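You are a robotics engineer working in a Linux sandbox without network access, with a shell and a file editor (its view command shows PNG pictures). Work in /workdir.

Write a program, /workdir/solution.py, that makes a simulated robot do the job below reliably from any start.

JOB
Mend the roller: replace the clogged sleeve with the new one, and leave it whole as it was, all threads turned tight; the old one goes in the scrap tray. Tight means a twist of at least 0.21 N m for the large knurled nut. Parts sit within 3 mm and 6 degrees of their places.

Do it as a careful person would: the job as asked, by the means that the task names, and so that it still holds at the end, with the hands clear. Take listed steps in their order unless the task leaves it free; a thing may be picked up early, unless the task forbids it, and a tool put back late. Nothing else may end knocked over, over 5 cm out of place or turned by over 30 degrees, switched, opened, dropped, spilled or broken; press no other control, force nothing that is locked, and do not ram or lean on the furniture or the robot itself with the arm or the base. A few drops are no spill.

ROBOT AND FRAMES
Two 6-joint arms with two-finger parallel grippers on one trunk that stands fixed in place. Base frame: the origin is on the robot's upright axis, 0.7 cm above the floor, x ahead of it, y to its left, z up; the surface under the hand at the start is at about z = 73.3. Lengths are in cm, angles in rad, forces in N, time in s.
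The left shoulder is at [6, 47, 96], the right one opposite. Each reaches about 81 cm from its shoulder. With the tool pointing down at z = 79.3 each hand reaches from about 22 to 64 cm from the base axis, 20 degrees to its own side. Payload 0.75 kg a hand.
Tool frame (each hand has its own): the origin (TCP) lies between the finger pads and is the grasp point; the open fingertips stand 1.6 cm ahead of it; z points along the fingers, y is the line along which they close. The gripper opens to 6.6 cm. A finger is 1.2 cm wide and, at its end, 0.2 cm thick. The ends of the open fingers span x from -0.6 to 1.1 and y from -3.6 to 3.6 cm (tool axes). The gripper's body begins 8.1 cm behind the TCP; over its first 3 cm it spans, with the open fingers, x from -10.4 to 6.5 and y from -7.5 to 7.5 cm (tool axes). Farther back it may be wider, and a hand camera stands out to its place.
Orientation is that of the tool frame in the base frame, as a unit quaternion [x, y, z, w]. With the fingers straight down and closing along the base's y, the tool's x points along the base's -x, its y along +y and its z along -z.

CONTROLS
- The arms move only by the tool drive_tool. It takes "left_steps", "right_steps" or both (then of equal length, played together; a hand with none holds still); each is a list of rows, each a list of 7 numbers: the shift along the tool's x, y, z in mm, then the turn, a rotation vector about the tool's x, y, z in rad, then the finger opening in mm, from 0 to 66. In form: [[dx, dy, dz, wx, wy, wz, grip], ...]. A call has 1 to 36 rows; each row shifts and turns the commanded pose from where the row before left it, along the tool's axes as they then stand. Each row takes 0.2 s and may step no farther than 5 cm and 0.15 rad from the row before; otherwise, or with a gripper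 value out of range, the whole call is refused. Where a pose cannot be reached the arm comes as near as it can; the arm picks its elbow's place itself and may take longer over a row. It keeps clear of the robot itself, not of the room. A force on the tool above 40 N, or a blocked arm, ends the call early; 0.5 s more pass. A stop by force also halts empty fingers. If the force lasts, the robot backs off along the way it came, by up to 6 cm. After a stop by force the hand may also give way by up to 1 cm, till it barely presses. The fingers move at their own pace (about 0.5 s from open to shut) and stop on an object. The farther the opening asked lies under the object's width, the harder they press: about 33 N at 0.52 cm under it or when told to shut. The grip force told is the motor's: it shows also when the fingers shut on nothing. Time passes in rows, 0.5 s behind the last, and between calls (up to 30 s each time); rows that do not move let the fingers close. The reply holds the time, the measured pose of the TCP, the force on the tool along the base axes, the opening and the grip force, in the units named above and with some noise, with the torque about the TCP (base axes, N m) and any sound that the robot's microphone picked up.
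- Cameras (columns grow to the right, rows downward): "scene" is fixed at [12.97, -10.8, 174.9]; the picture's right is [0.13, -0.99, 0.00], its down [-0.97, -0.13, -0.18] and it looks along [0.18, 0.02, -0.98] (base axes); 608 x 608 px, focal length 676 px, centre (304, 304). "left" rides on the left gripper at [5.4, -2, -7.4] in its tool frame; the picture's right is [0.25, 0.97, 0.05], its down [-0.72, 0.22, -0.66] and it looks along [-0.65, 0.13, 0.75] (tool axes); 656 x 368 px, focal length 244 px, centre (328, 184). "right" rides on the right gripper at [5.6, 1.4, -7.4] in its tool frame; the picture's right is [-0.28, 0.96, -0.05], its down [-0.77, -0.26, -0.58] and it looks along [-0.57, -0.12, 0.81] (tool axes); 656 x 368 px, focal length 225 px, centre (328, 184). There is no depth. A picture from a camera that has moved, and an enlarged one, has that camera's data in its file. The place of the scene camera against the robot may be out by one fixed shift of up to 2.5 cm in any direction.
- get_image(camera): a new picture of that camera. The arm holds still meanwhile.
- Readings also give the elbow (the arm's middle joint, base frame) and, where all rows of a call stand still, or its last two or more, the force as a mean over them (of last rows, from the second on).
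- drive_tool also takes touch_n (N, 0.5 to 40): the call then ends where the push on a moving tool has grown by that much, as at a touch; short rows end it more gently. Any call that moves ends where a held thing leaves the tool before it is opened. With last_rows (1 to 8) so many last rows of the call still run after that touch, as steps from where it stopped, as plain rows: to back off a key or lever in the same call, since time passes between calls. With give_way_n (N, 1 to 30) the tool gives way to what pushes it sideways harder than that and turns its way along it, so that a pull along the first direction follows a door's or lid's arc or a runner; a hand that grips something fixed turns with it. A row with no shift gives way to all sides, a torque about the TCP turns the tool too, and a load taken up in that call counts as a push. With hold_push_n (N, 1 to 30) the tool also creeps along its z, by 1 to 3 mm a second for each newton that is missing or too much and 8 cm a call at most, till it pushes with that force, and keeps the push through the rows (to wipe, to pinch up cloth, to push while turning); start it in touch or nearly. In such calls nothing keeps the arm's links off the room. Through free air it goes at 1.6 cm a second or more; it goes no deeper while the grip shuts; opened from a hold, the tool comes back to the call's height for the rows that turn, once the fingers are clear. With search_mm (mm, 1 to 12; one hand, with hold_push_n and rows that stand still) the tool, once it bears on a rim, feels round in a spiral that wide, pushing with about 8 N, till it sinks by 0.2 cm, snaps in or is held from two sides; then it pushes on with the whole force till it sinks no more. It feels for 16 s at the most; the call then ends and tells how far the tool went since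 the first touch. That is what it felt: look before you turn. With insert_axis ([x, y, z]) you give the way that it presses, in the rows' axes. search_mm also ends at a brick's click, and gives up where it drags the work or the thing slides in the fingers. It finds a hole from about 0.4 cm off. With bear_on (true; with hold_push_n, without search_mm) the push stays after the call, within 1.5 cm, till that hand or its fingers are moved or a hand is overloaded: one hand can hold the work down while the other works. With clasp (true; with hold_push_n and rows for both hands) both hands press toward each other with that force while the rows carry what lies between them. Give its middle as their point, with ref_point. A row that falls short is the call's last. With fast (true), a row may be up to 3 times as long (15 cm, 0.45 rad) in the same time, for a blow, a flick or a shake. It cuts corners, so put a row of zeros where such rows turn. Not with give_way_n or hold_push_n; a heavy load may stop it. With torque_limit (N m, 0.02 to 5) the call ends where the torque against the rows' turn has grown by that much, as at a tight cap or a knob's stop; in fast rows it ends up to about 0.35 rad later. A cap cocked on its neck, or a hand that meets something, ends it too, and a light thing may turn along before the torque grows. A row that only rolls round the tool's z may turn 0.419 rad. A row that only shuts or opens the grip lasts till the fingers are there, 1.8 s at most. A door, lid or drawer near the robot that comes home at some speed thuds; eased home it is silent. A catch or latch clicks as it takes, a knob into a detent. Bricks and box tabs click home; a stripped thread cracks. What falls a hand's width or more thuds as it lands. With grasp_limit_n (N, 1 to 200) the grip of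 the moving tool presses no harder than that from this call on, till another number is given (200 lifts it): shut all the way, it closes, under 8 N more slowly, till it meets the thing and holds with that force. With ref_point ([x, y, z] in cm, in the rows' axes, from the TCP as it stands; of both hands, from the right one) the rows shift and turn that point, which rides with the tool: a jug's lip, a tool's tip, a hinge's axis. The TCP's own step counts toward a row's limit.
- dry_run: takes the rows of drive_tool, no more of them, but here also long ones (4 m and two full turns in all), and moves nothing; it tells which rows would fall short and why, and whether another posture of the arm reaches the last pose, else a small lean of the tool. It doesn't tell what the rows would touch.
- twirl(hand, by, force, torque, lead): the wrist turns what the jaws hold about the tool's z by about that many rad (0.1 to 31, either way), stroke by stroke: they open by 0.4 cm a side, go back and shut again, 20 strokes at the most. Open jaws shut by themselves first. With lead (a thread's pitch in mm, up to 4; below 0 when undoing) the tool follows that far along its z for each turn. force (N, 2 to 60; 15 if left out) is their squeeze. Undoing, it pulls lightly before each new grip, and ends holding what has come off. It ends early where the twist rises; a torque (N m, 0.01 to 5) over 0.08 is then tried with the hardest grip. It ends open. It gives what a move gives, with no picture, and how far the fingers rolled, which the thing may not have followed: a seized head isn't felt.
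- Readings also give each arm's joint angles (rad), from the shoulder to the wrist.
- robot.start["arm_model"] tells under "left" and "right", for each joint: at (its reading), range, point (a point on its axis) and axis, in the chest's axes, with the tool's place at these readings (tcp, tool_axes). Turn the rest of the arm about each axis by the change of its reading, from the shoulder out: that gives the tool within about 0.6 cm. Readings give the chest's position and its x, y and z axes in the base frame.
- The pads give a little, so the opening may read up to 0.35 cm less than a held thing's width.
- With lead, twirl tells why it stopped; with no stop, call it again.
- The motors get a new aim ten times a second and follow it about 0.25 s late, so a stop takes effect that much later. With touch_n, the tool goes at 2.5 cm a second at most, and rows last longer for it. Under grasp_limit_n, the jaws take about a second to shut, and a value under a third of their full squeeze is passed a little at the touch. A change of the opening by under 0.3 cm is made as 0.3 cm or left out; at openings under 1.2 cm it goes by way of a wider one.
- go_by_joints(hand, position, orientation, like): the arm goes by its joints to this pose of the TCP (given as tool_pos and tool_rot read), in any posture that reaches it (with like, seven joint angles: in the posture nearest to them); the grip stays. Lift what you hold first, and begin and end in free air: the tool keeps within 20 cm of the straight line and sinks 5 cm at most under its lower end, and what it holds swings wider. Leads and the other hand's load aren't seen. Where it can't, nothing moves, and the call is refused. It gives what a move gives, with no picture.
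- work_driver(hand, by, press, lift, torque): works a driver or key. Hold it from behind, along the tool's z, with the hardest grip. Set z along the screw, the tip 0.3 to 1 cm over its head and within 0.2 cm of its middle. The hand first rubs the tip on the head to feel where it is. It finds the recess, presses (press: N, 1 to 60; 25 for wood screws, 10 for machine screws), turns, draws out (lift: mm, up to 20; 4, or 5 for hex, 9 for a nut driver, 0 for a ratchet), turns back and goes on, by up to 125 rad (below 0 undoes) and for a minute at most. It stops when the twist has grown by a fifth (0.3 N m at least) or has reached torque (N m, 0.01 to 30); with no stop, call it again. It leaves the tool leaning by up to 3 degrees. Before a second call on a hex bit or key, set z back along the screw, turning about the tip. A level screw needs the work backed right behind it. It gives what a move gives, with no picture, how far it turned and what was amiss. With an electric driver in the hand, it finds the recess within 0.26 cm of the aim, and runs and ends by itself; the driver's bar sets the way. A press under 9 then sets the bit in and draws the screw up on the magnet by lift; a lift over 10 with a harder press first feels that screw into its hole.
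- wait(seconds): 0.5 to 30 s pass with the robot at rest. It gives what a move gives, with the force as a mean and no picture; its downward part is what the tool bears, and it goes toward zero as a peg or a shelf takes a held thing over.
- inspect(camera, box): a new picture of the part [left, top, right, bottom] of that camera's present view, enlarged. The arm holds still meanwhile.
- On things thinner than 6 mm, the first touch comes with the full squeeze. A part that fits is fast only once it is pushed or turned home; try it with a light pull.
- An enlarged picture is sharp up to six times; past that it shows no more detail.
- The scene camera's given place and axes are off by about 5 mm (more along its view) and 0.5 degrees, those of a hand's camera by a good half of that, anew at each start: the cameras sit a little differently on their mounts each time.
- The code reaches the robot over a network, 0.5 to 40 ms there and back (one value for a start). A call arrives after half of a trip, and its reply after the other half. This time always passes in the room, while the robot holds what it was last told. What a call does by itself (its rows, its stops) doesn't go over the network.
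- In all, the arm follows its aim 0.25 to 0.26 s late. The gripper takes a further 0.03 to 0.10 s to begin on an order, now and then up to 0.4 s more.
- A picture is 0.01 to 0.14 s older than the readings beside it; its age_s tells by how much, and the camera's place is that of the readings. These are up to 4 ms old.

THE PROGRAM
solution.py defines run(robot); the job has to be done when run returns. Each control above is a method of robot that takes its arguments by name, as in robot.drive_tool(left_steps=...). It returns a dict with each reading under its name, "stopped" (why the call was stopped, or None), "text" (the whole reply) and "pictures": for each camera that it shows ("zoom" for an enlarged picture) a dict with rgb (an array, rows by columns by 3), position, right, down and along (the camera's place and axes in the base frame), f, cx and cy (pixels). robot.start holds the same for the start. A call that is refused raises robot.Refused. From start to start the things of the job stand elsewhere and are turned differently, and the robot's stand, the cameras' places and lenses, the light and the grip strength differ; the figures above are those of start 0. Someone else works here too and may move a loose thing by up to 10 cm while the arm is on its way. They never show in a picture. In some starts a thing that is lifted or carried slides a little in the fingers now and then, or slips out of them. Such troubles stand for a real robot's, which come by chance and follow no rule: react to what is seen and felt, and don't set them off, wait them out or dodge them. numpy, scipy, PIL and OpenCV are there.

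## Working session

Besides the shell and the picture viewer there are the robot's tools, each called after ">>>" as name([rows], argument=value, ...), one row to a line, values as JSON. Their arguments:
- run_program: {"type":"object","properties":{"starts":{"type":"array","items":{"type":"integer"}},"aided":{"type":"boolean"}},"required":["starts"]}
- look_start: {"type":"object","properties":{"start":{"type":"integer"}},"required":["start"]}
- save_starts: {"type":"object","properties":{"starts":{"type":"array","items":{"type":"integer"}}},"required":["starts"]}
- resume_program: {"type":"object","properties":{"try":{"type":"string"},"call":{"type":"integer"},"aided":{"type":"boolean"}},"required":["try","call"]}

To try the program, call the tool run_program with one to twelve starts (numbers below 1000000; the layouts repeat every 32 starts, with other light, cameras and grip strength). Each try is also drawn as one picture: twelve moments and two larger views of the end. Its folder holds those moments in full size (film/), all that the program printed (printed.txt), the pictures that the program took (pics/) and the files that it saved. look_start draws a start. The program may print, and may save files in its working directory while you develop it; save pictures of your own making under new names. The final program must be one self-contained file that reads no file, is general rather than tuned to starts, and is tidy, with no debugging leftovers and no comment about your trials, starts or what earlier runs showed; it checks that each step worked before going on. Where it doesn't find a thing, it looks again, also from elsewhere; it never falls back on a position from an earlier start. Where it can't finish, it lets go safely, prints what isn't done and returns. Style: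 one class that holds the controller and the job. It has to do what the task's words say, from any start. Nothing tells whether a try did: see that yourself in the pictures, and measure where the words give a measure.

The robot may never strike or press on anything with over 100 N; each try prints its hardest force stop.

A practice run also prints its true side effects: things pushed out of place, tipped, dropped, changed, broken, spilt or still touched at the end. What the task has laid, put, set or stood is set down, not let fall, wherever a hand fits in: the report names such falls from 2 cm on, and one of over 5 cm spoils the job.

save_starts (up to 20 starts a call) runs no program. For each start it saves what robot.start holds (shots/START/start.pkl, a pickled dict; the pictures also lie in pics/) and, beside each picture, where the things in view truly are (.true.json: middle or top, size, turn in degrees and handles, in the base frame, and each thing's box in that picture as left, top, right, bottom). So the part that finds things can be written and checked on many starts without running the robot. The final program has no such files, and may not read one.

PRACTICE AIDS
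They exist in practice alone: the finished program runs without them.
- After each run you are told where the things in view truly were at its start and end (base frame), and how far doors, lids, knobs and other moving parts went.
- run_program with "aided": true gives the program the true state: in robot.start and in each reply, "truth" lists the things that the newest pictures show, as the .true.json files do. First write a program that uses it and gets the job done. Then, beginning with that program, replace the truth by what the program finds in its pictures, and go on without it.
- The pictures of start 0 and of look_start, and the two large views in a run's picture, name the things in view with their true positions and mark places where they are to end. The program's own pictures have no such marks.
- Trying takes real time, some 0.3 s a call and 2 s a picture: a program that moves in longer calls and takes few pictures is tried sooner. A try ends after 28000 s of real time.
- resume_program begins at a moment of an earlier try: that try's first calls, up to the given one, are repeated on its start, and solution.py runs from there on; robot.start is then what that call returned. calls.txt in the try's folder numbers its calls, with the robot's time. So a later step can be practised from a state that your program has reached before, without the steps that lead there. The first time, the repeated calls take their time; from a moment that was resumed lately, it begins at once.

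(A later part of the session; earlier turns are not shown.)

```bash
cd /workdir && wc -l src/*.py && cat src/00_head.py src/05_shapes.py src/10_arm.py
```

```text
  107 src/00_head.py
   69 src/05_shapes.py
  101 src/10_arm.py
   91 src/20_move.py
  100 src/25_plan.py
   70 src/30_camera.py
   84 src/35_edges.py
  128 src/40_survey.py
  229 src/45_find.py
  341 src/60_job.py
 1320 total
"""Replace the clogged sleeve of a paint roller with the new one. Lengths in cm, angles in rad."""
from copy import copy
from itertools import combinations, product
from types import SimpleNamespace

import cv2
import numpy as np
from scipy.linalg import block_diag
from scipy.optimize import least_squares
from scipy.spatial.transform import Rotation

UP = np.array([0.0, 0.0, 1.0])
JOINTS = [0, 1, 3, 4, 5, 6]
# One finger in tool axes, y counted from its pad: the three edges of its outline, and its hull.
FINGER_EDGES = np.array([[[1.883, 2.433, -3.5], [0.861, 0.164, 1.6]], [[0.803, 0, 1.575], [-0.097, 0, 1.555]],
                         [[-0.166, 0.024, 1.6], [-1.597, 0.388, -3.0]]])
FINGER = np.vstack([*FINGER_EDGES, [[-2.8, 0.7, -6.8], [2.6, 0.7, -6.5], [-1.9, 4.3, -7.2], [2.7, 4.3, -6.3]]])
FINGERTIPS = np.array([0.35, 0.0, 1.6])
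# Balls that cover a finger and the rest of the hand: x, y, z in tool axes, radius.
FINGER_BALLS = np.array([[0.35, 0.1, 1.0, 0.05], [0.3, 0.6, 0, 0.7], [0.25, 1.2, -1.6, 1.4], [0.1, 1.9, -3.8, 2.2],
                         [0, 2.3, -6.3, 2.9]])
HAND_BALLS = np.array([[0, 5, -10.3, 3.3], [0, -5, -10.3, 3.3], [0, 0, -11, 3.3], [4.7, 1, -8.5, 2.5],
                       [4.7, -1, -8.5, 2.5], [3.5, 0, -11, 3.3], [-4.5, 0, -11, 3.3], [-8, 0, -10.8, 3.7],
                       [-8.5, 0, -13, 3.7], [0, 0, -15, 4.8], [0, 0, -20, 4.8]])
# Joints, from the waist out: stiffness in N cm per rad, and how far the command leads going down and going up.
STIFFNESS = np.array([4300, 26500, 22700, 7800, 3700, 1040])
FRICTION = np.array([[-5, -30, -14, -2, -2, -7], [4, -7, -4, 3, 4, 3]]) * 1e-3
REACH = 59.3
BOARD_THICKNESS = 0.9
PITCH = 0.125
# Round things at their usual size: profile as (radius, height), radius of the bore, height of the seat.
TUBE = [(2.5, 0), (2.7, 0.2), (2.7, 9.8), (2.5, 10)]
ROUND = {
    "axle": ([(0.4, 0), (0.4, 14.2), (0.3, 14.3)], 0, 6.2),
    "lower disc": ([(2.2, 0), (2.2, 1), (1.8, 1), (1.8, 1.8), (1.5, 2.2)], 0, 4.0),
    "old sleeve": (TUBE, 1.85, 5.0),
    "new sleeve": (TUBE, 1.85, 5.0),
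    "disc": ([(1.5, 0), (1.8, 0.4), (1.8, 1.2), (2.2, 1.2), (2.2, 2.1), (2.1, 2.2)], 0.43, 13.8),
    "bush": ([(1.05, 0), (1.1, 0.05), (1.1, 1.15), (1.05, 1.2)], 0.46, 16.0),
    "nut": ([(0.8, 0), (0.8, 0.8), (1.5, 0.8), (1.5, 1.92), (1.42, 2)], 0.42, 17.2),
    "cap": ([(0.9, 0), (0.9, 1.5), (0.5, 1.9)], 0, 19.6)}
ORDER = ["new sleeve", "disc", "bush", "nut", "cap"]
# Oblong things as rectangles: both ends along their x, half width, height.
FLAT = {"plate": (-3.4, 19.4, 4.5, 0.7), "tray": (-7.5, 7.5, 5.8, 2.3)}
# Room that they take up, as boxes: middle, half size.
BOXES = {"plate": [((8, 0, 0.4), (11.5, 4.5, 0.4)), ((12.3, 0, 5.8), (8, 1.8, 5.8))], "tray": [((0, 0, 1.2), (7.5, 5.8, 1.2))]}
# Where a part is gripped: height on the part, and how far that lies ahead of the TCP.
GRIPS = {"cap": (0.95, 0.9), "nut": (1.4, 0.6), "bush": (0.7, 1.1), "disc": (1.8, 1.2), "old sleeve": (7.3, 0.6),
         "new sleeve": (7.3, 0.6)}
# Hues as log(red / green) and log(blue / green).
HUES = {"old sleeve": (0.68, -0.42), "new sleeve": (0.23, -1.05), "disc": (-0.45, 0.45), "nut": (0.4, -0.85),
        "bush": (0.05, -0.1), "cap": (0.0, 0.0), "tray": (0.0, 0.0)}
MAP_CORNER, MAP_SHAPE, MAP_CELL = np.array([12.0, -57.0]), (440, 760), 0.15


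def turn(vector):
    return Rotation.from_rotvec(vector).as_matrix()


def turn_vector(matrix):
    return Rotation.from_matrix(matrix).as_rotvec()


def about(axis, angle):
    """Rotation matrices about one coordinate axis, for one angle or many."""
    i, j = (axis + 1) % 3, (axis + 2) % 3
    matrix = np.zeros(np.shape(angle) + (3, 3))
    matrix[..., axis, axis] = 1
    matrix[..., i, i] = matrix[..., j, j] = np.cos(angle)
    matrix[..., j, i] = np.sin(angle)
    matrix[..., i, j] = -matrix[..., j, i]
    return matrix


def attitude(heading, lean=0.0, roll=0.0):
    """Tool axes with the fingers pointing down and swung out by lean toward heading."""
    return about(2, heading) @ about(1, np.pi - np.asarray(lean)) @ about(2, roll)


def length(vector):
    return np.linalg.norm(vector, axis=-1)


def unit(vector):
    return vector / np.maximum(length(vector), 1e-9)[..., None]


def wrap(angle):
    return (angle + np.pi) % (2 * np.pi) - np.pi


def project(view, points):
    local = (points - view.place) @ view.axes
    return view.centre + view.focal * local[..., :2] / np.maximum(local[..., 2:], 1e-3)


def rays(view, pixels):
    flat = (pixels - view.centre) / view.focal
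    return np.concatenate([flat, np.ones_like(flat[..., :1])], -1) @ view.axes.T


def ground(view, pixels, height):
    """Where the pixels' rays meet a level plane."""
    ray = rays(view, pixels)
    return view.place + ray * ((height - view.place[2]) / np.minimum(ray[..., 2], -1e-3))[..., None]


def make_body(name, foot, scale=1.0, axes=None):
    """A thing's pose and shape: a profile turned about its z axis, or straight edges."""
    body = SimpleNamespace(name=name, foot=np.array(foot, float), size=np.full(3, scale), profile=None,
                           axes=np.eye(3) if axes is None else axes)
    if name in ROUND:
        body.profile, body.bore = np.array(ROUND[name][0], float), ROUND[name][1]
    elif name in FLAT:
        back, front, side, z = FLAT[name]
        corners = np.array([[back, -side, z], [front, -side, z], [front, side, z], [back, side, z]])
        body.edges = np.stack([corners, np.roll(corners, 1, 0)], 1)
    return body


def extent(body):
    """Radius and height of a round body."""
    return body.size[2] * (np.zeros(2) if body.profile is None else body.profile.max(0))


def middle(body):
    return body.foot + body.axes[:, 2] * extent(body)[1] / 2


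def distance(body, points):
    """How far the points lie outside a body."""
    local = (points - body.foot) @ body.axes / body.size
    if body.profile is None:
        gaps = [np.abs(local - centre) - half for centre, half in BOXES[body.name]]
    else:
        radius, height = body.profile.max(0)
        gaps = [np.stack([length(local[..., :2]) - radius, np.abs(local[..., 2] - height / 2) - height / 2], -1)]
    return np.min([length(gap.clip(0)) + gap.max(-1).clip(None, 0) for gap in gaps], 0)


def outline(body, eye):
    """Points and tangents of a body's edges and of its silhouette as seen from the eye."""
    points, tangents = [], []
    if body.profile is None:
        edges = body.edges
    else:
        edges, eye = [], (eye - body.foot) @ body.axes / body.size
        for radius, height in [*body.profile, *((body.bore, end) for end in body.profile[[0, -1], 1] if body.bore)]:
            ring = about(2, np.linspace(0, 2 * np.pi, int(16 + 16 * radius), endpoint=False))
            points.append(radius * ring[..., 0] + height * UP)
            tangents.append(ring[..., 1])
        for (radius, height), (next_radius, next_height) in zip(body.profile, body.profile[1:]):
            at_eye = radius + (next_radius - radius) * (eye[2] - height) / max(next_height - height, 1e-3)
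            if next_height - height > 0.3 and abs(at_eye) < length(eye[:2]):
                grazing = np.arctan2(eye[1], eye[0]) + np.array([-1, 1]) * np.arccos(at_eye / length(eye[:2]))
                edges += [(radius * way + height * UP, next_radius * way + next_height * UP)
                          for way in about(2, grazing)[..., 0]]
    for first, last in edges:
        points.append(np.linspace(first, last, int(min(9 + 3 * length(last - first), 36)))[2:-2])
        tangents.append(np.tile(unit(last - first), (len(points[-1]), 1)))
    return body.foot + (np.vstack(points) * body.size) @ body.axes.T, np.vstack(tangents) @ body.axes.T


def hides(body, points, eye):
    """Which of the points a round body hides from the eye."""
    points, eye = ((each - body.foot) @ body.axes / body.size for each in (points, eye))
    radius, height = body.profile.max(0)
    ways = unit(eye - points)
    nearest = np.sum((height / 2 * UP - points) * ways, 1)
    steps = (nearest[:, None] + np.hypot(radius, height / 2) * np.linspace(-1, 1, 31)).clip(0.12, None)
    probes = points[:, None] + steps[..., None] * ways[:, None]
    off_axis = np.hypot(probes[..., 0], probes[..., 1])
    wall = np.interp(probes[..., 2], body.profile[:, 1], body.profile[:, 0], left=0, right=0)
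    return np.any((off_axis > body.bore) & (off_axis < wall - 0.01) & (steps < length(eye - points)[:, None]), 1)


class RollerMender:
    """Controller of both arms and the repair job."""

    def __init__(self, robot):
        self.robot = robot
        self.arms = [self.make_arm(name) for name in ("left", "right")]
        self.read(robot.start)
        self.random = np.random.default_rng(0)
        self.table = 73.8
        self.board = self.table + BOARD_THICKNESS
        self.things, self.spots, self.overview, self.sounds = {}, [], [], []
        self.stack = ["old sleeve", *ORDER[1:]]  # what is on the axle
        self.fitted = []  # what has been put back and felt to be home
        self.doubtful = []  # things whose place has to be checked
        self.nut = "on its thread"
        self.measured = False
        self.active = self.part = None

    # ------------------------------------------------------------------ kinematics

    def make_arm(self, name):
        model = self.robot.start["arm_model"][name]
        point = np.array(model["point"])
        hand = np.sign(model["axis"][0][2])
        upper = point[3] - point[1]
        outward = np.cross(model["axis"][1], UP)
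        arm = SimpleNamespace(
            name=name, sign=np.array([hand, 1, 1, hand, 1, hand]), side=-hand,
            shoulder=point[1] + self.robot.start["chest position"],
            upper=length(upper), fore=length(point[5] - point[3]), tool=length(model["tcp"] - point[5]),
            crook=np.arctan2(upper @ outward, upper[2]) - model["at"][1],
            limits=np.array(model["range"])[JOINTS], flaws=np.zeros((3, 6)), camera_shift=np.zeros(3),
            camera_turn=np.zeros(3), friction=FRICTION.copy(), opening=66.0, load=None, hold=None)
        axes = Rotation.from_quat(self.robot.start[name + "_tool_rot"]).as_matrix()
        place, camera = self.camera_pose(self.robot.start["pictures"][name])
        arm.mount = axes.T @ (place - self.robot.start[name + "_tool_pos"]), axes.T @ camera
        return arm

    @staticmethod
    def forward(arm, q):
        """TCP position and tool axes for joint angles (one set or many)."""
        waist = about(2, q[..., 0])
        fore = waist @ about(1, q[..., 1] + q[..., 2])
        axes = fore @ about(2, q[..., 3]) @ about(1, q[..., 4]) @ about(2, q[..., 5])
        upper = waist @ about(1, q[..., 1] + arm.crook)
        return arm.shoulder + arm.upper * upper[..., 2] + arm.fore * fore[..., 2] + arm.tool * axes[..., 2], axes

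    @staticmethod
    def inverse(arm, position, axes):
        """Joint angles with the elbow up; a pose out of reach gives a straight elbow."""
        wrist = position - arm.tool * axes[..., 2] - arm.shoulder
        waist = np.arctan2(wrist[..., 1], wrist[..., 0])
        cosine = (length(wrist) ** 2 - arm.upper ** 2 - arm.fore ** 2) / (2 * arm.upper * arm.fore)
        bend = np.arccos(np.clip(cosine, -1, 1))
        rise = np.arctan2(length(wrist[..., :2]), wrist[..., 2])
        rise -= np.arctan2(arm.fore * np.sin(bend), arm.upper + arm.fore * np.cos(bend))
        rest = about(1, -rise - bend) @ about(2, -waist) @ axes
        twist = wrap(2 * np.arctan2(rest[..., 1, 2], rest[..., 0, 2])) / 2
        rest = about(2, -twist) @ rest
        return np.stack([waist, rise - arm.crook, bend + arm.crook, twist,
                         np.arctan2(rest[..., 0, 2], rest[..., 2, 2]),
                         np.arctan2(rest[..., 1, 0], rest[..., 1, 1])], -1)

    @staticmethod
    def heading(arm, point):
        return np.arctan2(point[..., 1] - arm.shoulder[1], point[..., 0] - arm.shoulder[0])

    def levers(self, arm, q):
        """How the TCP moves for a turn of each joint."""
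        near = self.forward(arm, q[..., None, :] + 1e-5 * np.eye(7, 6))[0]
        return (near[..., :6, :] - near[..., 6:, :]) / 1e-5

    def true_angles(self, arm, q):
        """The motors' readings corrected by each joint's offset, gain and sag."""
        middle = [-0.9 * arm.side, 0.2, 1.4, 0, 1.3, 0]
        return q + arm.flaws[0] + arm.flaws[1] * (q - middle) - arm.flaws[2] * self.levers(arm, q)[..., 2]

    def motor_angles(self, arm, q):
        motors = q
        for _ in range(3):
            motors = motors + q - self.true_angles(arm, motors)
        return motors

    def pose(self, arm):
        return self.forward(arm, self.true_angles(arm, arm.q))

    def read(self, reply):
        for arm in self.arms:
            q = np.array(reply[arm.name + "_joint angles"])[JOINTS] * arm.sign
            levers = self.levers(arm, q)
            miss = reply[arm.name + "_tool_pos"] - self.forward(arm, q)[0]  # told more finely than the angles
            arm.q = q + levers @ np.linalg.solve(levers.T @ levers + 9 * np.eye(3), miss)
            arm.force = np.array(reply[arm.name + "_wrist_force"])
            arm.twist = reply[arm.name + "_torque"] @ self.forward(arm, q)[1][:, 2]
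            arm.width = reply[arm.name + "_gripper_width"]
            arm.squeeze = reply[arm.name + "_finger_force"]
            if arm.load:
                position, axes = self.pose(arm)
                arm.load.foot, arm.load.axes = position + axes @ arm.hold[0], axes @ arm.hold[1]
        return reply
```

```bash
cd /workdir && cat src/20_move.py src/25_plan.py src/30_camera.py
```

```text
    # ------------------------------------------------------------------ motion

    def after_move(self, arm, reply):
        """Take up a move's readings and make sure that the load is still there."""
        self.read(reply)
        self.sounds += [line for line in reply["text"].splitlines() if line.startswith("heard")]
        if reply["stopped"]:
            arm.sent = self.forward(arm, arm.q)
        if arm.load and arm.width < 2 * extent(arm.load)[0] - 0.8:
            name, arm.load = arm.load.name, None
            raise RuntimeError(f"the {name} slipped out of the fingers")
        return reply

    def hop(self, arm, q):
        """Go to true joint angles by the joints."""
        motors = self.motor_angles(arm, q) + arm.friction.mean(0)
        arm.sent = position, axes = self.forward(arm, motors)
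        reply = self.after_move(arm, self.robot.go_by_joints(
            hand=arm.name, position=position.tolist(), orientation=Rotation.from_matrix(axes).as_quat().tolist(),
            like=np.insert(motors * arm.sign, 2, 0.0).tolist()))
        if reply["stopped"]:
            raise RuntimeError(f"the {arm.name} arm was stopped on its way")

    def play(self, arm, poses, **options):
        """Drive the commanded pose through the given ones."""
        for first in range(0, len(poses), 36):
            rows, (position, axes) = [], arm.sent
            for goal, goal_axes in poses[first:first + 36]:
                shift, spin = 10 * (goal - position) @ axes, turn_vector(axes.T @ goal_axes)
                shift = np.round(shift / max(1, length(shift) / 48), 1) * (length(shift) > 0.4)
                spin = np.round(spin / max(1, length(spin) / 0.147), 3)
                rows.append(np.r_[shift, spin, arm.opening].tolist())
                position, axes = position + axes @ shift / 10, axes @ turn(spin)
            arm.sent = position, axes
            reply = self.after_move(arm, self.robot.drive_tool(**{arm.name + "_steps": rows}, **options))
            if reply["stopped"]:
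                break
        return reply

    def steer(self, arm, position, axes, push=0.0, step=1.5):
        """Go straight to a pose, leading each joint by its friction and pushing up with the given force."""
        start, start_axes = self.pose(arm)
        spin = turn_vector(start_axes.T @ axes)
        shares = np.linspace(0, 1, 2 + int(max(length(position - start) / step, length(spin) / 0.1)))[:, None]
        q = self.motor_angles(arm, self.inverse(arm, start + shares * (position - start), start_axes @ turn(shares * spin)))
        ways = np.diff(q, axis=0) * (len(q) - 1)
        ways = np.sign(ways) * (np.abs(ways) > 1e-3)
        lead = arm.friction.mean(0) + ways * np.ptp(arm.friction, axis=0) / 2
        commands = q[1:] + lead + push * self.levers(arm, q[1:])[..., 2] / STIFFNESS
        self.play(arm, [self.forward(arm, command) for command in (*commands, commands[-1])])
        return ways[-1], commands[-1] - arm.q

    def settle(self, arm, position, axes, tolerance=0.1):
        """Reach a pose in free air closely, learning the joints' friction on the way."""
        for attempt in range(12):
            ways, lead = self.steer(arm, position, axes)
            arm.friction += 0.5 * (ways == [[-1], [1]]) * (lead - arm.friction)
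            arm.friction = np.sort(arm.friction, 0).clip(FRICTION - 0.02, FRICTION + 0.02)
            miss = length((self.pose(arm)[0] - position) * [1, 1, 0.5])
            if miss < tolerance * (1 + attempt / 6):
                break
        if miss > 0.6 + tolerance:
            raise RuntimeError(f"the {arm.name} hand is held up")

    def press(self, arm, position, axes, force, step=0.3):
        """Creep up or down to a pose, pushing with the given force at most. Returns how much is left."""
        height, push = self.pose(arm)[0][2], 0.0
        way = np.sign(position[2] - height)
        while (left := way * (position[2] - height)) > 0.1 and push <= force:
            self.steer(arm, position - way * max(left - step, 0) * UP, axes, way * push)
            before, height = height, self.pose(arm)[0][2]
            push = push + 2.5 if way * (height - before) < 0.07 else max(push - 2.5, 0)
        return left

    def open_fingers(self, arm, width):
        if arm.squeeze > 2:
            self.steer(arm, *self.pose(arm))
        arm.opening, arm.load = min(10 * width, 66.0), None
        self.play(arm, [arm.sent] * 2, grasp_limit_n=200)

    def shut_fingers(self, arm, part, force=200):
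        """Close on a part and make sure that it is between the fingers."""
        arm.opening = 0.0
        for _ in range(6):
            before = arm.width
            self.play(arm, [arm.sent], grasp_limit_n=force)
            if arm.squeeze > 3 and before - arm.width < 0.1:
                break
        if not -0.6 < arm.width - 2 * extent(part)[0] < 0.4:
            raise RuntimeError(f"the fingers missed the {part.name}")

    # ------------------------------------------------------------------ planning

    def balls(self, arm, q, width):
        """Centres and radii of balls that cover the hand and the forearm."""
        fingers = [(FINGER_BALLS + [0, width / 2, 0, 0]) * [1, side, 1, 1] for side in (1, -1)]
        hand = np.vstack([*fingers, HAND_BALLS])
        position, axes = self.forward(arm, q)
        centres = position[..., None, :] + hand[:, :3] @ np.swapaxes(axes, -1, -2)
        forearm = (about(2, q[..., 0]) @ about(1, q[..., 1] + q[..., 2]))[..., None, :, 2]
        behind = centres[..., -1:, :] - np.array([[6], [12], [18], [24]]) * forearm
        return np.concatenate([centres, behind], -2), np.r_[hand[:, 3], [4.5] * 4]

    def strain(self, arm, q, width, part=None, carried=False):
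        """How near postures come to the arm's limits and to things; each limit that is reached adds one."""
        centres, radii = self.balls(arm, q, width)
        wrist = centres[..., -5, :] - arm.shoulder
        margins = [15 * (np.minimum(q - arm.limits[:, 0], arm.limits[:, 1] - q) - 0.1),
                   np.stack([REACH - length(wrist), length(wrist[..., :2]) / 3 - 6, (wrist[..., 0] - 6) / 2,
                             10 * (q[..., 4] - 0.25), 5 * (1.25 - np.abs(q[..., 3]))], -1)]
        if carried:
            radius, height = extent(part)
            position, axes = self.forward(arm, q)
            spine = arm.hold[0] + np.linspace(0, height, 4)[:, None] * arm.hold[1][:, 2]
            centres = np.concatenate([centres, position[..., None, :] + spine @ np.swapaxes(axes, -1, -2)], -2)
            radii = np.r_[radii, [radius] * 4]
        other = self.arms[arm is self.arms[0]]
        other_centres, other_radii = self.balls(other, self.rest_pose(other), other.width)
        gaps = [centres[..., 2] - self.board,
                np.min(length(centres[..., None, :] - other_centres[::2]) - other_radii[::2] - 3, -1),
                *(distance(body, centres) for body in self.things.values() if body is not part)]
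        margins.append(np.min(gaps, 0) - radii)
        return np.exp(-3 * np.concatenate(margins, -1).clip(-9)).sum(-1) + 0.5 * q[..., 3] ** 2 + 0.1 * q[..., 5] ** 2

    @staticmethod
    def hold_of(part, lean, roll=0.0, across=FINGERTIPS[0]):
        """A part's foot and axes in the axes of a tool that grips it with the given lean."""
        height, ahead = GRIPS[part.name]
        axes = attitude(0.0, lean, roll).T
        return np.array([across, 0, ahead]) - axes[:, 2] * height * part.size[2], axes

    def stance(self, arm, part, hold, foot, rise, axes=np.eye(3)):
        """The best way round for a hand that holds a part at a place and lifts it. Returns strain and tool pose."""
        tool_axes = axes @ about(2, np.linspace(0, 2 * np.pi, 48, endpoint=False)) @ hold[1].T
        positions = foot - tool_axes @ hold[0]
        stops = [positions - self.stand_off(part) * tool_axes[..., 2], positions, positions + rise / 2 * UP, positions + rise * UP]
        strains = self.strain(arm, self.inverse(arm, np.array(stops), tool_axes), self.gape(part), part).max(0)
        best = strains.argmin()
        return strains[best], positions[best], tool_axes[best]

    @staticmethod
    def gape(part):
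        return min(2 * extent(part)[0] + 1.6, 6.6)

    @staticmethod
    def stand_off(part):
        return 3.2 + 0.3 * extent(part)[1]

    def choose_grip(self, part, ends):
        """Strain, arm and hold that best suit all the places (foot, rise, axes) that a part is to be at."""
        if part.axes[2, 2] > 0.9:
            grips = product(np.arange(0, 1.25, 0.1), [0])
        elif part.axes[2, 2] > -0.7:
            grips = product(np.arange(0.3, 1.65, 0.1), [0, np.pi])
        else:
            grips = [(np.pi - 0.75, np.pi)]
        slant = 0.4 if "sleeve" in part.name else 0.0
        options = []
        for (lean, roll), arm in product(grips, self.arms):
            hold = self.hold_of(part, lean, roll)
            strain = sum(self.stance(arm, part, hold, *end)[0] for end in ends)
            options.append((strain + 3 * (lean - slant) ** 2 + 0.1 * (arm is not self.active), strain, arm, hold))
        return min(options, key=lambda each: each[0])[1:]

    def choose_spot(self, arm):
        """A free place on the board where the arm can set its load down."""
        part = arm.load
        room = np.min([distance(body, self.spots + UP / 2) for body in self.things.values() if body is not part], 0)
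        costs = np.exp(extent(part)[0] + 2 - room) + 0.02 * length((self.spots - self.things["axle"].foot)[:, :2])
        costs += np.exp((26 - length(self.spots[:, :2])) / 2)
        return self.spots[min(np.argsort(costs)[:60],
                              key=lambda k: costs[k] + self.stance(arm, part, arm.hold, self.spots[k], 5)[0])]

    def travel(self, arm, goal):
        """Go to joint angles through free air, by way of a detour where things are in the way."""
        start = self.true_angles(arm, arm.q)
        count = 120
        detours = start + self.random.uniform(size=(count, 2, 1)).cumprod(1)[:, ::-1] * (goal - start)
        detours[1:] += self.random.uniform(0, 0.45, (count - 1, 1, 1)) * (
            self.random.normal(size=(count - 1, 2, 6)) * [0.3, 0.4, 0.5, 0, 0.4, 0] + [0, -1, 0.3, 0, 0.5, 0])
        routes = np.concatenate([np.tile(start, (count, 1, 1)), detours, np.tile(goal, (count, 1, 1))], 1)
        q = np.linspace(routes[:, :-1], routes[:, 1:], 10, axis=2).reshape(count, -1, 6)
        positions = self.forward(arm, q)[0]
        strains = self.strain(arm, q, arm.width, arm.load, bool(arm.load))[:, 1:]
        best = np.argmin(np.sum((0.1 + strains) * length(np.diff(positions, axis=1)), 1))
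        route = routes[best] if best else routes[0, ::3]
        for here, there in zip(route, route[1:]):
            way = length(self.forward(arm, there)[0] - self.forward(arm, here)[0])
            for stop in np.linspace(here, there, 2 + int(way / 20))[1:]:
                self.hop(arm, stop)

    # ------------------------------------------------------------------ cameras

    @staticmethod
    def camera_pose(picture):
        axes = np.array([picture["right"], picture["down"], picture["along"]]).T
        return np.array(picture["position"], float), Rotation.from_matrix(axes).as_matrix()

    def snap(self, arm, point=None, radius=0.0):
        """Take a picture with a hand's camera, enlarged around a point if one is given."""
        self.read(self.robot.wait(seconds=0.5))
        if point is None:
            return self.make_view(arm, self.robot.get_image(camera=arm.name)["pictures"][arm.name])
        view = self.make_view(arm, self.robot.start["pictures"][arm.name])
        view.q = arm.q
        self.locate_views([view])
        size = np.array(view.rgb.shape[1::-1])
        half = size * np.clip(view.focal * radius / length(point - view.place) / size[1], 0.1, 0.49)
        centre = project(view, point).clip(half, size - half)
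        reply = self.robot.inspect(camera=arm.name, box=np.rint([*centre - half, *centre + half]).tolist())
        return self.make_view(arm, reply["pictures"]["zoom"])

    def make_view(self, arm, picture):
        place, camera = self.camera_pose(picture)
        axes = camera @ arm.mount[1].T
        view = SimpleNamespace(
            arm=arm, q=self.inverse(arm, place - axes @ arm.mount[0], axes), width=arm.width,
            rgb=np.ascontiguousarray(picture["rgb"], np.uint8), focal=picture["f"],
            centre=np.array([picture["cx"], picture["cy"]]) - 0.5, blurred={})
        self.locate_views([view])
        return view

    def locate_views(self, views):
        """Give the views their true camera poses according to the present calibration."""
        for arm in self.arms:
            own = [view for view in views if view.arm is arm]
            if own:
                askew = turn(arm.camera_turn)
                place = FINGERTIPS + askew @ (arm.mount[0] + arm.camera_shift - FINGERTIPS)
                poses = self.forward(arm, self.true_angles(arm, np.array([view.q for view in own])))
                for view, position, axes in zip(own, *poses):
                    view.tool = position, axes
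                    view.place, view.axes = position + axes @ place, axes @ askew @ arm.mount[1]

    @staticmethod
    def finger_points(width):
        """Hull corners of both fingers in tool axes."""
        return (FINGER + [0, width / 2, 0]) * np.array([[[1, 1, 1]], [[1, -1, 1]]])

    def open_pixels(self, view, margin):
        """Mask of the pixels that lie more than margin (rad) clear of the fingers."""
        mask = np.ones(view.rgb.shape[:2], np.uint8)
        for finger in self.finger_points(view.width):
            outline = cv2.convexHull(project(view, view.tool[0] + finger @ view.tool[1].T).clip(-3e4, 3e4).astype(np.int32))
            cv2.fillConvexPoly(mask, outline, 0)
            cv2.polylines(mask, [outline], True, 0, int(2 * margin * view.focal) + 1)
        return mask

    @staticmethod
    def map_points(cells, height):
        """Base frame points of map cells given as (column, row)."""
        return np.concatenate([MAP_CORNER + MAP_CELL * cells[..., ::-1], np.full_like(cells[..., :1], height)], -1)

    def from_above(self, view, height):
        """The picture laid onto a level plane, and the mask of the cells that it shows well."""
        points = self.map_points(np.dstack(np.indices(MAP_SHAPE, float)[::-1]), height)
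        pixels = project(view, points).clip(-9, 9999).astype(np.float32)
        shown = cv2.remap(self.open_pixels(view, 0.04), pixels, None, cv2.INTER_NEAREST)
        shown[length(points - view.place) > 1.9 * (view.place[2] - height)] = 0
        return cv2.remap(view.rgb, pixels, None, cv2.INTER_CUBIC), shown
```

```bash
cd /workdir && cat src/35_edges.py src/40_survey.py
```

```text
    # ------------------------------------------------------------------ fitting outlines to pictures

    @staticmethod
    def edge_profiles(view, pixels, tangents, steps):
        """Edge strength (0..1) on 25 places across each outline point, steps pixels apart."""
        normals = tangents[:, ::-1] * [1, -1]
        gap = max(1, round(np.median(steps)))
        if gap not in view.blurred:
            view.blurred[gap] = cv2.GaussianBlur(view.rgb + np.float32(14), (0, 0), 0.6 * gap)
        line = pixels[:, None] + np.arange(-12, 13)[:, None] * (normals * steps[:, None])[:, None]
        one, other = (sum(cv2.remap(view.blurred[gap], np.float32(line + gap * (along * tangents + side * normals)[:, None]),
                                    None, cv2.INTER_LINEAR, borderMode=cv2.BORDER_REPLICATE)
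                          for along in (-3, -1.5, 0, 1.5, 3)) for side in (-0.8, 0.8))
        strength = length((one - other) / one.mean(1, keepdims=True))
        return strength / (0.08 + 0.5 * strength + 0.5 * strength.max(1, keepdims=True))

    def outline_in_sight(self, view, bodies):
        """The part of the bodies' outline that the picture shows; of a group, the round ones count."""
        bodies = [body for body in bodies if body.profile is not None] or bodies
        points, tangents = map(np.vstack, zip(*(outline(body, view.place) for body in bodies)))
        pixels = project(view, points)
        seen = np.all((pixels > 3) & (pixels < np.array(view.rgb.shape[1::-1]) - 4), 1)
        if bodies[0].name != "fingers":
            seen[seen] = self.open_pixels(view, 0.02)[tuple(pixels[seen].astype(int).T[::-1])] > 0
            for body in {**self.things, **{body.name: body for body in bodies}}.values():
                if body.profile is not None:
                    seen[seen] = ~hides(body, points[seen], view.place)
        return points[seen], tangents[seen]

    def outline_samples(self, view, bodies, freedoms, reach):
        """Edge profiles across the visible outline, and how each freedom shifts the outline along them."""
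        points, tangents = self.outline_in_sight(view, bodies)
        if not len(points):
            return np.zeros((0, 25)), np.zeros((0, 8))
        pixels, spokes = project(view, points), points - middle(bodies[0])
        tangents = unit(project(view, points + 0.01 * tangents) - pixels)
        steps = np.maximum(reach * view.focal / ((points - view.place) @ view.axes[:, 2]) / 12, 0.3)
        motions = [*np.eye(3), *np.cross(np.eye(3)[:, None], spokes), spokes,
                   (spokes @ bodies[0].axes * [1, -1, 0]) @ bodies[0].axes.T]
        moved = np.array([project(view, points + 1e-3 * motion) - pixels for motion in motions]) / 1e-3
        slopes = np.sum(moved * tangents[:, ::-1] * [1, -1], -1).T @ freedoms / steps[:, None]
        return self.edge_profiles(view, pixels, tangents, steps), slopes

    def best_step(self, profiles, slopes, moved):
        """The change of the freedoms that brings the outline onto the strongest edges, and its merit."""
        rows = np.arange(len(profiles))
        merit = np.pad(profiles - profiles.mean(1, keepdims=True), ((0, 0), (1, 1)))
        few = rows[::1 + len(rows) // 500]
        shape = np.linalg.cholesky(np.linalg.inv(slopes.T @ slopes / (16 * len(rows)) + np.eye(8)))
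        best = np.zeros(8)
        for width in (1.0, 0.6, 0.3, 0.15):
            tried = np.vstack([best, best + width * self.random.normal(size=(800, 8)) @ shape.T])
            places = np.rint(tried @ slopes[few].T + 13).astype(int).clip(0, 26)
            best = tried[np.argmax(merit[few, places].mean(1) - 0.003 * length(moved + tried) ** 2)]
        before, centre, after = profiles[:, :-2], profiles[:, 1:-1], profiles[:, 2:]
        peaks = np.arange(-11, 12) + 0.5 * (before - after) / np.minimum(before + after - 2 * centre, -1e-6)
        peaks[(centre <= before) | (centre < after) | (centre < 0.3)] = 99
        for _ in range(6):
            nearest = np.abs(peaks - (slopes @ best)[:, None]).argmin(1)
            miss = peaks[rows, nearest] - slopes @ best
            weighted = slopes.T * centre[rows, nearest] * np.clip(1 - (miss / 3) ** 2, 0, 1) ** 2
            best = best + np.linalg.solve(weighted @ slopes + 2 * np.eye(8), weighted @ miss - 2 * (moved + best))
        return best, merit[rows, np.rint(slopes @ best + 13).astype(int).clip(0, 26)].sum() / (len(rows) + 15)

    def fit(self, views, bodies, reaches, shift, spin=(0, 0, 0), scale=0.0, stretch=0.0, axes=np.eye(3)):
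        """Move the bodies as one, by about the given amounts at most, till their outline lies on edges.

        The reaches are the widths of the search, from wide to narrow. Returns how well the outline fits.
        """
        freedoms = block_diag(axes * shift, axes * spin, scale, stretch)
        moved, merit = np.zeros(8), 0.0
        for reach in reaches:
            samples = [self.outline_samples(view, bodies, freedoms, reach) for view in views]
            profiles, slopes = map(np.vstack, zip(*samples))
            if len(profiles) < 15:
                return 0.0
            step, merit = self.best_step(profiles, slopes, moved)
            moved, step, pivot = moved + step, freedoms @ step, middle(bodies[0])
            for body in bodies:
                body.foot = pivot + step[:3] + (1 + step[6]) * turn(step[3:6]) @ (body.foot - pivot)
                body.axes = turn(step[3:6]) @ body.axes
                body.size = body.size * (1 + step[6] + step[7] * np.array([1, -1, 0]))
        return merit

    # ------------------------------------------------------------------ survey and calibration

    def rest_pose(self, arm):
        return self.inverse(arm, arm.shoulder + [24, 4 * arm.side, 18], attitude(0.0))

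    def survey(self, scatter):
        """Picture the bench from many postures of each arm, which are shifted by up to scatter."""
        stations = [(30, 22, 0.0, 0.0, 0.0), (31, 20, 0.9, 0.45, 1.0), (23, 10, -1.0, 0.45, -1.5),
                    (27, 0, 0.0, 0.1, 1.4), (28, 8, -0.4, 0.7, 2.3), (34, 10, 0.0, 0.2, -0.6),
                    (44, 22, 0.0, 0.1, -1.5), (40, 16, 0.5, 0.7, -2.4)]
        views = []
        for arm in self.arms:
            self.hop(arm, self.rest_pose(arm))
        for arm in self.arms:
            for x, y, swing, lean, roll in stations:
                position = np.array([x, y * arm.side, self.table + 32]) + scatter * self.random.uniform([-1, -1, 0], 1)
                axes = attitude(self.heading(arm, position) - swing * arm.side, lean, -roll * arm.side)
                self.hop(arm, self.inverse(arm, position, axes))
                views.append(self.snap(arm))
            self.hop(arm, self.rest_pose(arm))
        return views

    def texture(self, view):
        """Fine detail of the bench from above, freed of light and shade, and where it is valid."""
        picture, shown = self.from_above(view, self.table)
        level, weight = np.log(picture + np.float32(15)), shown.astype(np.float32)
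        fine, broad = (cv2.GaussianBlur(level * weight[..., None], (0, 0), sigma)
                       / (cv2.GaussianBlur(weight, (0, 0), sigma)[..., None] + 1e-6) for sigma in (1.1, 4.0))
        detail = 128 + 127 * np.tanh(6 * (fine - broad) * weight[..., None])
        return detail.astype(np.uint8), cv2.erode(shown, np.ones((15, 15), np.uint8), borderValue=0)

    def coarse_matches(self, views):
        sift = cv2.SIFT_create(500, contrastThreshold=0.03)
        found = []
        for view in views:
            detail, valid = self.texture(view)
            grey = cv2.cvtColor(detail, cv2.COLOR_RGB2GRAY)
            spots = {key.pt for key in sift.detect(grey, valid)}
            keys, words = sift.compute(grey, [cv2.KeyPoint(x, y, 5.0, 0.0) for x, y in spots])
            found.append((np.array([key.pt for key in keys]), words))
        for (i, (here, words)), (j, (there, others)) in combinations(enumerate(found), 2):
            if min(len(here), len(there)) < 10:
                continue
            alike = (unit(words) @ unit(others).T) * (length(here[:, None] - there) < 12 / MAP_CELL)
            best = alike.argmax(1)
            keep = (alike.argmax(0)[best] == np.arange(len(here))) & (alike.max(1) > 0.85)
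            if keep.sum() >= 8:
                here, there = here[keep], there[best[keep]]
                agree = cv2.estimateAffine2D(here, there, ransacReprojThreshold=5)[1][:, 0] > 0
                if agree.sum() >= 8:
                    yield i, j, here[agree], there[agree]

    def fine_matches(self, views):
        found = []
        for view in views:
            detail, valid = self.texture(view)
            grey = cv2.cvtColor(detail, cv2.COLOR_RGB2GRAY)
            corners = cv2.goodFeaturesToTrack(grey, 250, 0.004, 14, mask=valid, blockSize=9)
            found.append((detail, valid, np.zeros((0, 2), np.float32) if corners is None else corners[:, 0]))
        for (i, (detail, _, here)), (j, (other, valid, _)) in combinations(enumerate(found), 2):
            here = here[valid[here[:, 1].astype(int), here[:, 0].astype(int)] > 0]
            if len(here):
                there, followed, _ = cv2.calcOpticalFlowPyrLK(detail, other, here, None, winSize=(17, 17), maxLevel=1)
                keep = [k for k in np.flatnonzero((followed[:, 0] > 0) & (length(here - there) < 9))
                        if cv2.matchTemplate(cv2.getRectSubPix(detail, (17, 17), here[k].tolist()),
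                                             cv2.getRectSubPix(other, (17, 17), there[k].tolist()),
                                             cv2.TM_CCOEFF_NORMED)[0, 0] > 0.8]
                yield i, j, here[keep].astype(float), there[keep].astype(float)

    def adjust(self, views, matches, tolerances):
        """Fit joint offsets, camera mounts and the bench's height so that matched spots coincide."""
        owners, pixels = [], []
        for i, j, here, there in matches:
            owners.append(np.tile([i, j], (len(here), 1)))
            pixels.append(np.stack([(project(views[k], self.map_points(cells, self.table)) - views[k].centre)
                                    / views[k].focal for k, cells in ((i, here), (j, there))], 1))
        if not owners:
            return 0
        owners, pixels = np.concatenate(owners), np.concatenate(pixels)
        sights = np.concatenate([pixels, np.ones_like(pixels[..., :1])], -1)
        spread = np.r_[np.tile(np.r_[0.03, 0.01, 0.01, 0.06, 0.06, 0.06, 0.01, 0.01, 0.01, 0.02, 0.015, 0.001,
                                     1e-6, 3e-4, 5e-4, 2e-3, 1e-3, 1e-6, 0.004, 0.004, 0.004], 2), 1.5]
        prior = np.r_[np.zeros(42), self.table]

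        def gaps(values):
            for arm, own in zip(self.arms, values[:42].reshape(2, 21).copy()):
                arm.flaws, arm.camera_turn = own[:18].reshape(3, 6), own[18:]
            self.table = values[42]
            self.locate_views(views)
            places = np.array([view.place - self.table * UP for view in views])
            ray = np.einsum("nkij,nkj->nki", np.array([view.axes for view in views])[owners], sights)
            slope = ray[..., :2] / ray[..., 2:]
            on_table = np.diff(places[owners, :2] - slope * places[owners, 2:], axis=1)[:, 0]
            on_board = on_table + BOARD_THICKNESS * (slope[:, 1] - slope[:, 0])
            nearer = 1.3 * length(on_board) < length(on_table)
            return np.where(nearer[:, None], on_board, on_table) * 38 / places[:, 2].mean()

        def residuals(values, tolerance):
            gap = gaps(values) / tolerance
            return np.r_[(gap / np.sqrt(1 + length(gap) ** 2)[:, None]).ravel(), (values - prior) / spread]

        values = np.concatenate([np.r_[arm.flaws.ravel(), arm.camera_turn] for arm in self.arms] + [[self.table]])
        for tolerance in tolerances:
            values = least_squares(residuals, values, x_scale=spread, max_nfev=12, ftol=1e-3, args=(tolerance,)).x
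        gap = length(gaps(values))
        return np.bincount(owners[gap < 0.12].ravel(), minlength=len(views))

    def fit_fingers(self, views):
        """Find where the camera truly sits by the fingers' outline in the mean of a hand's pictures."""
        view = SimpleNamespace(**vars(views[0]))
        view.rgb, view.blurred = np.mean([each.rgb for each in views], 0).astype(np.uint8), {}
        position, axes = view.tool
        tries = []
        for reach in (1.3, 0.9, 0.6):
            fingers = make_body("fingers", position, axes=axes)
            fingers.edges = np.vstack([(FINGER_EDGES + [0, view.width / 2, 0]) * [1, side, 1] for side in (1, -1)])
            tries.append((self.fit([view], [fingers], (reach, 0.3, 0.15, 0.15), shift=0.4), fingers.foot))
        merit, seen_at = max(tries, key=lambda each: each[0])
        view.arm.camera_shift = view.arm.camera_shift + (position - seen_at) @ axes
        return merit

    def calibrate(self, views):
        for arm in self.arms:
            self.fit_fingers([view for view in views if view.arm is arm])
        self.locate_views(views)
        self.adjust(views, list(self.coarse_matches(views)), (4.0, 1.5, 0.5, 0.25))
        self.adjust(views, list(self.fine_matches(views)), (0.4, 0.15))
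        return self.adjust(views, list(self.fine_matches(views)), (0.12,))
```

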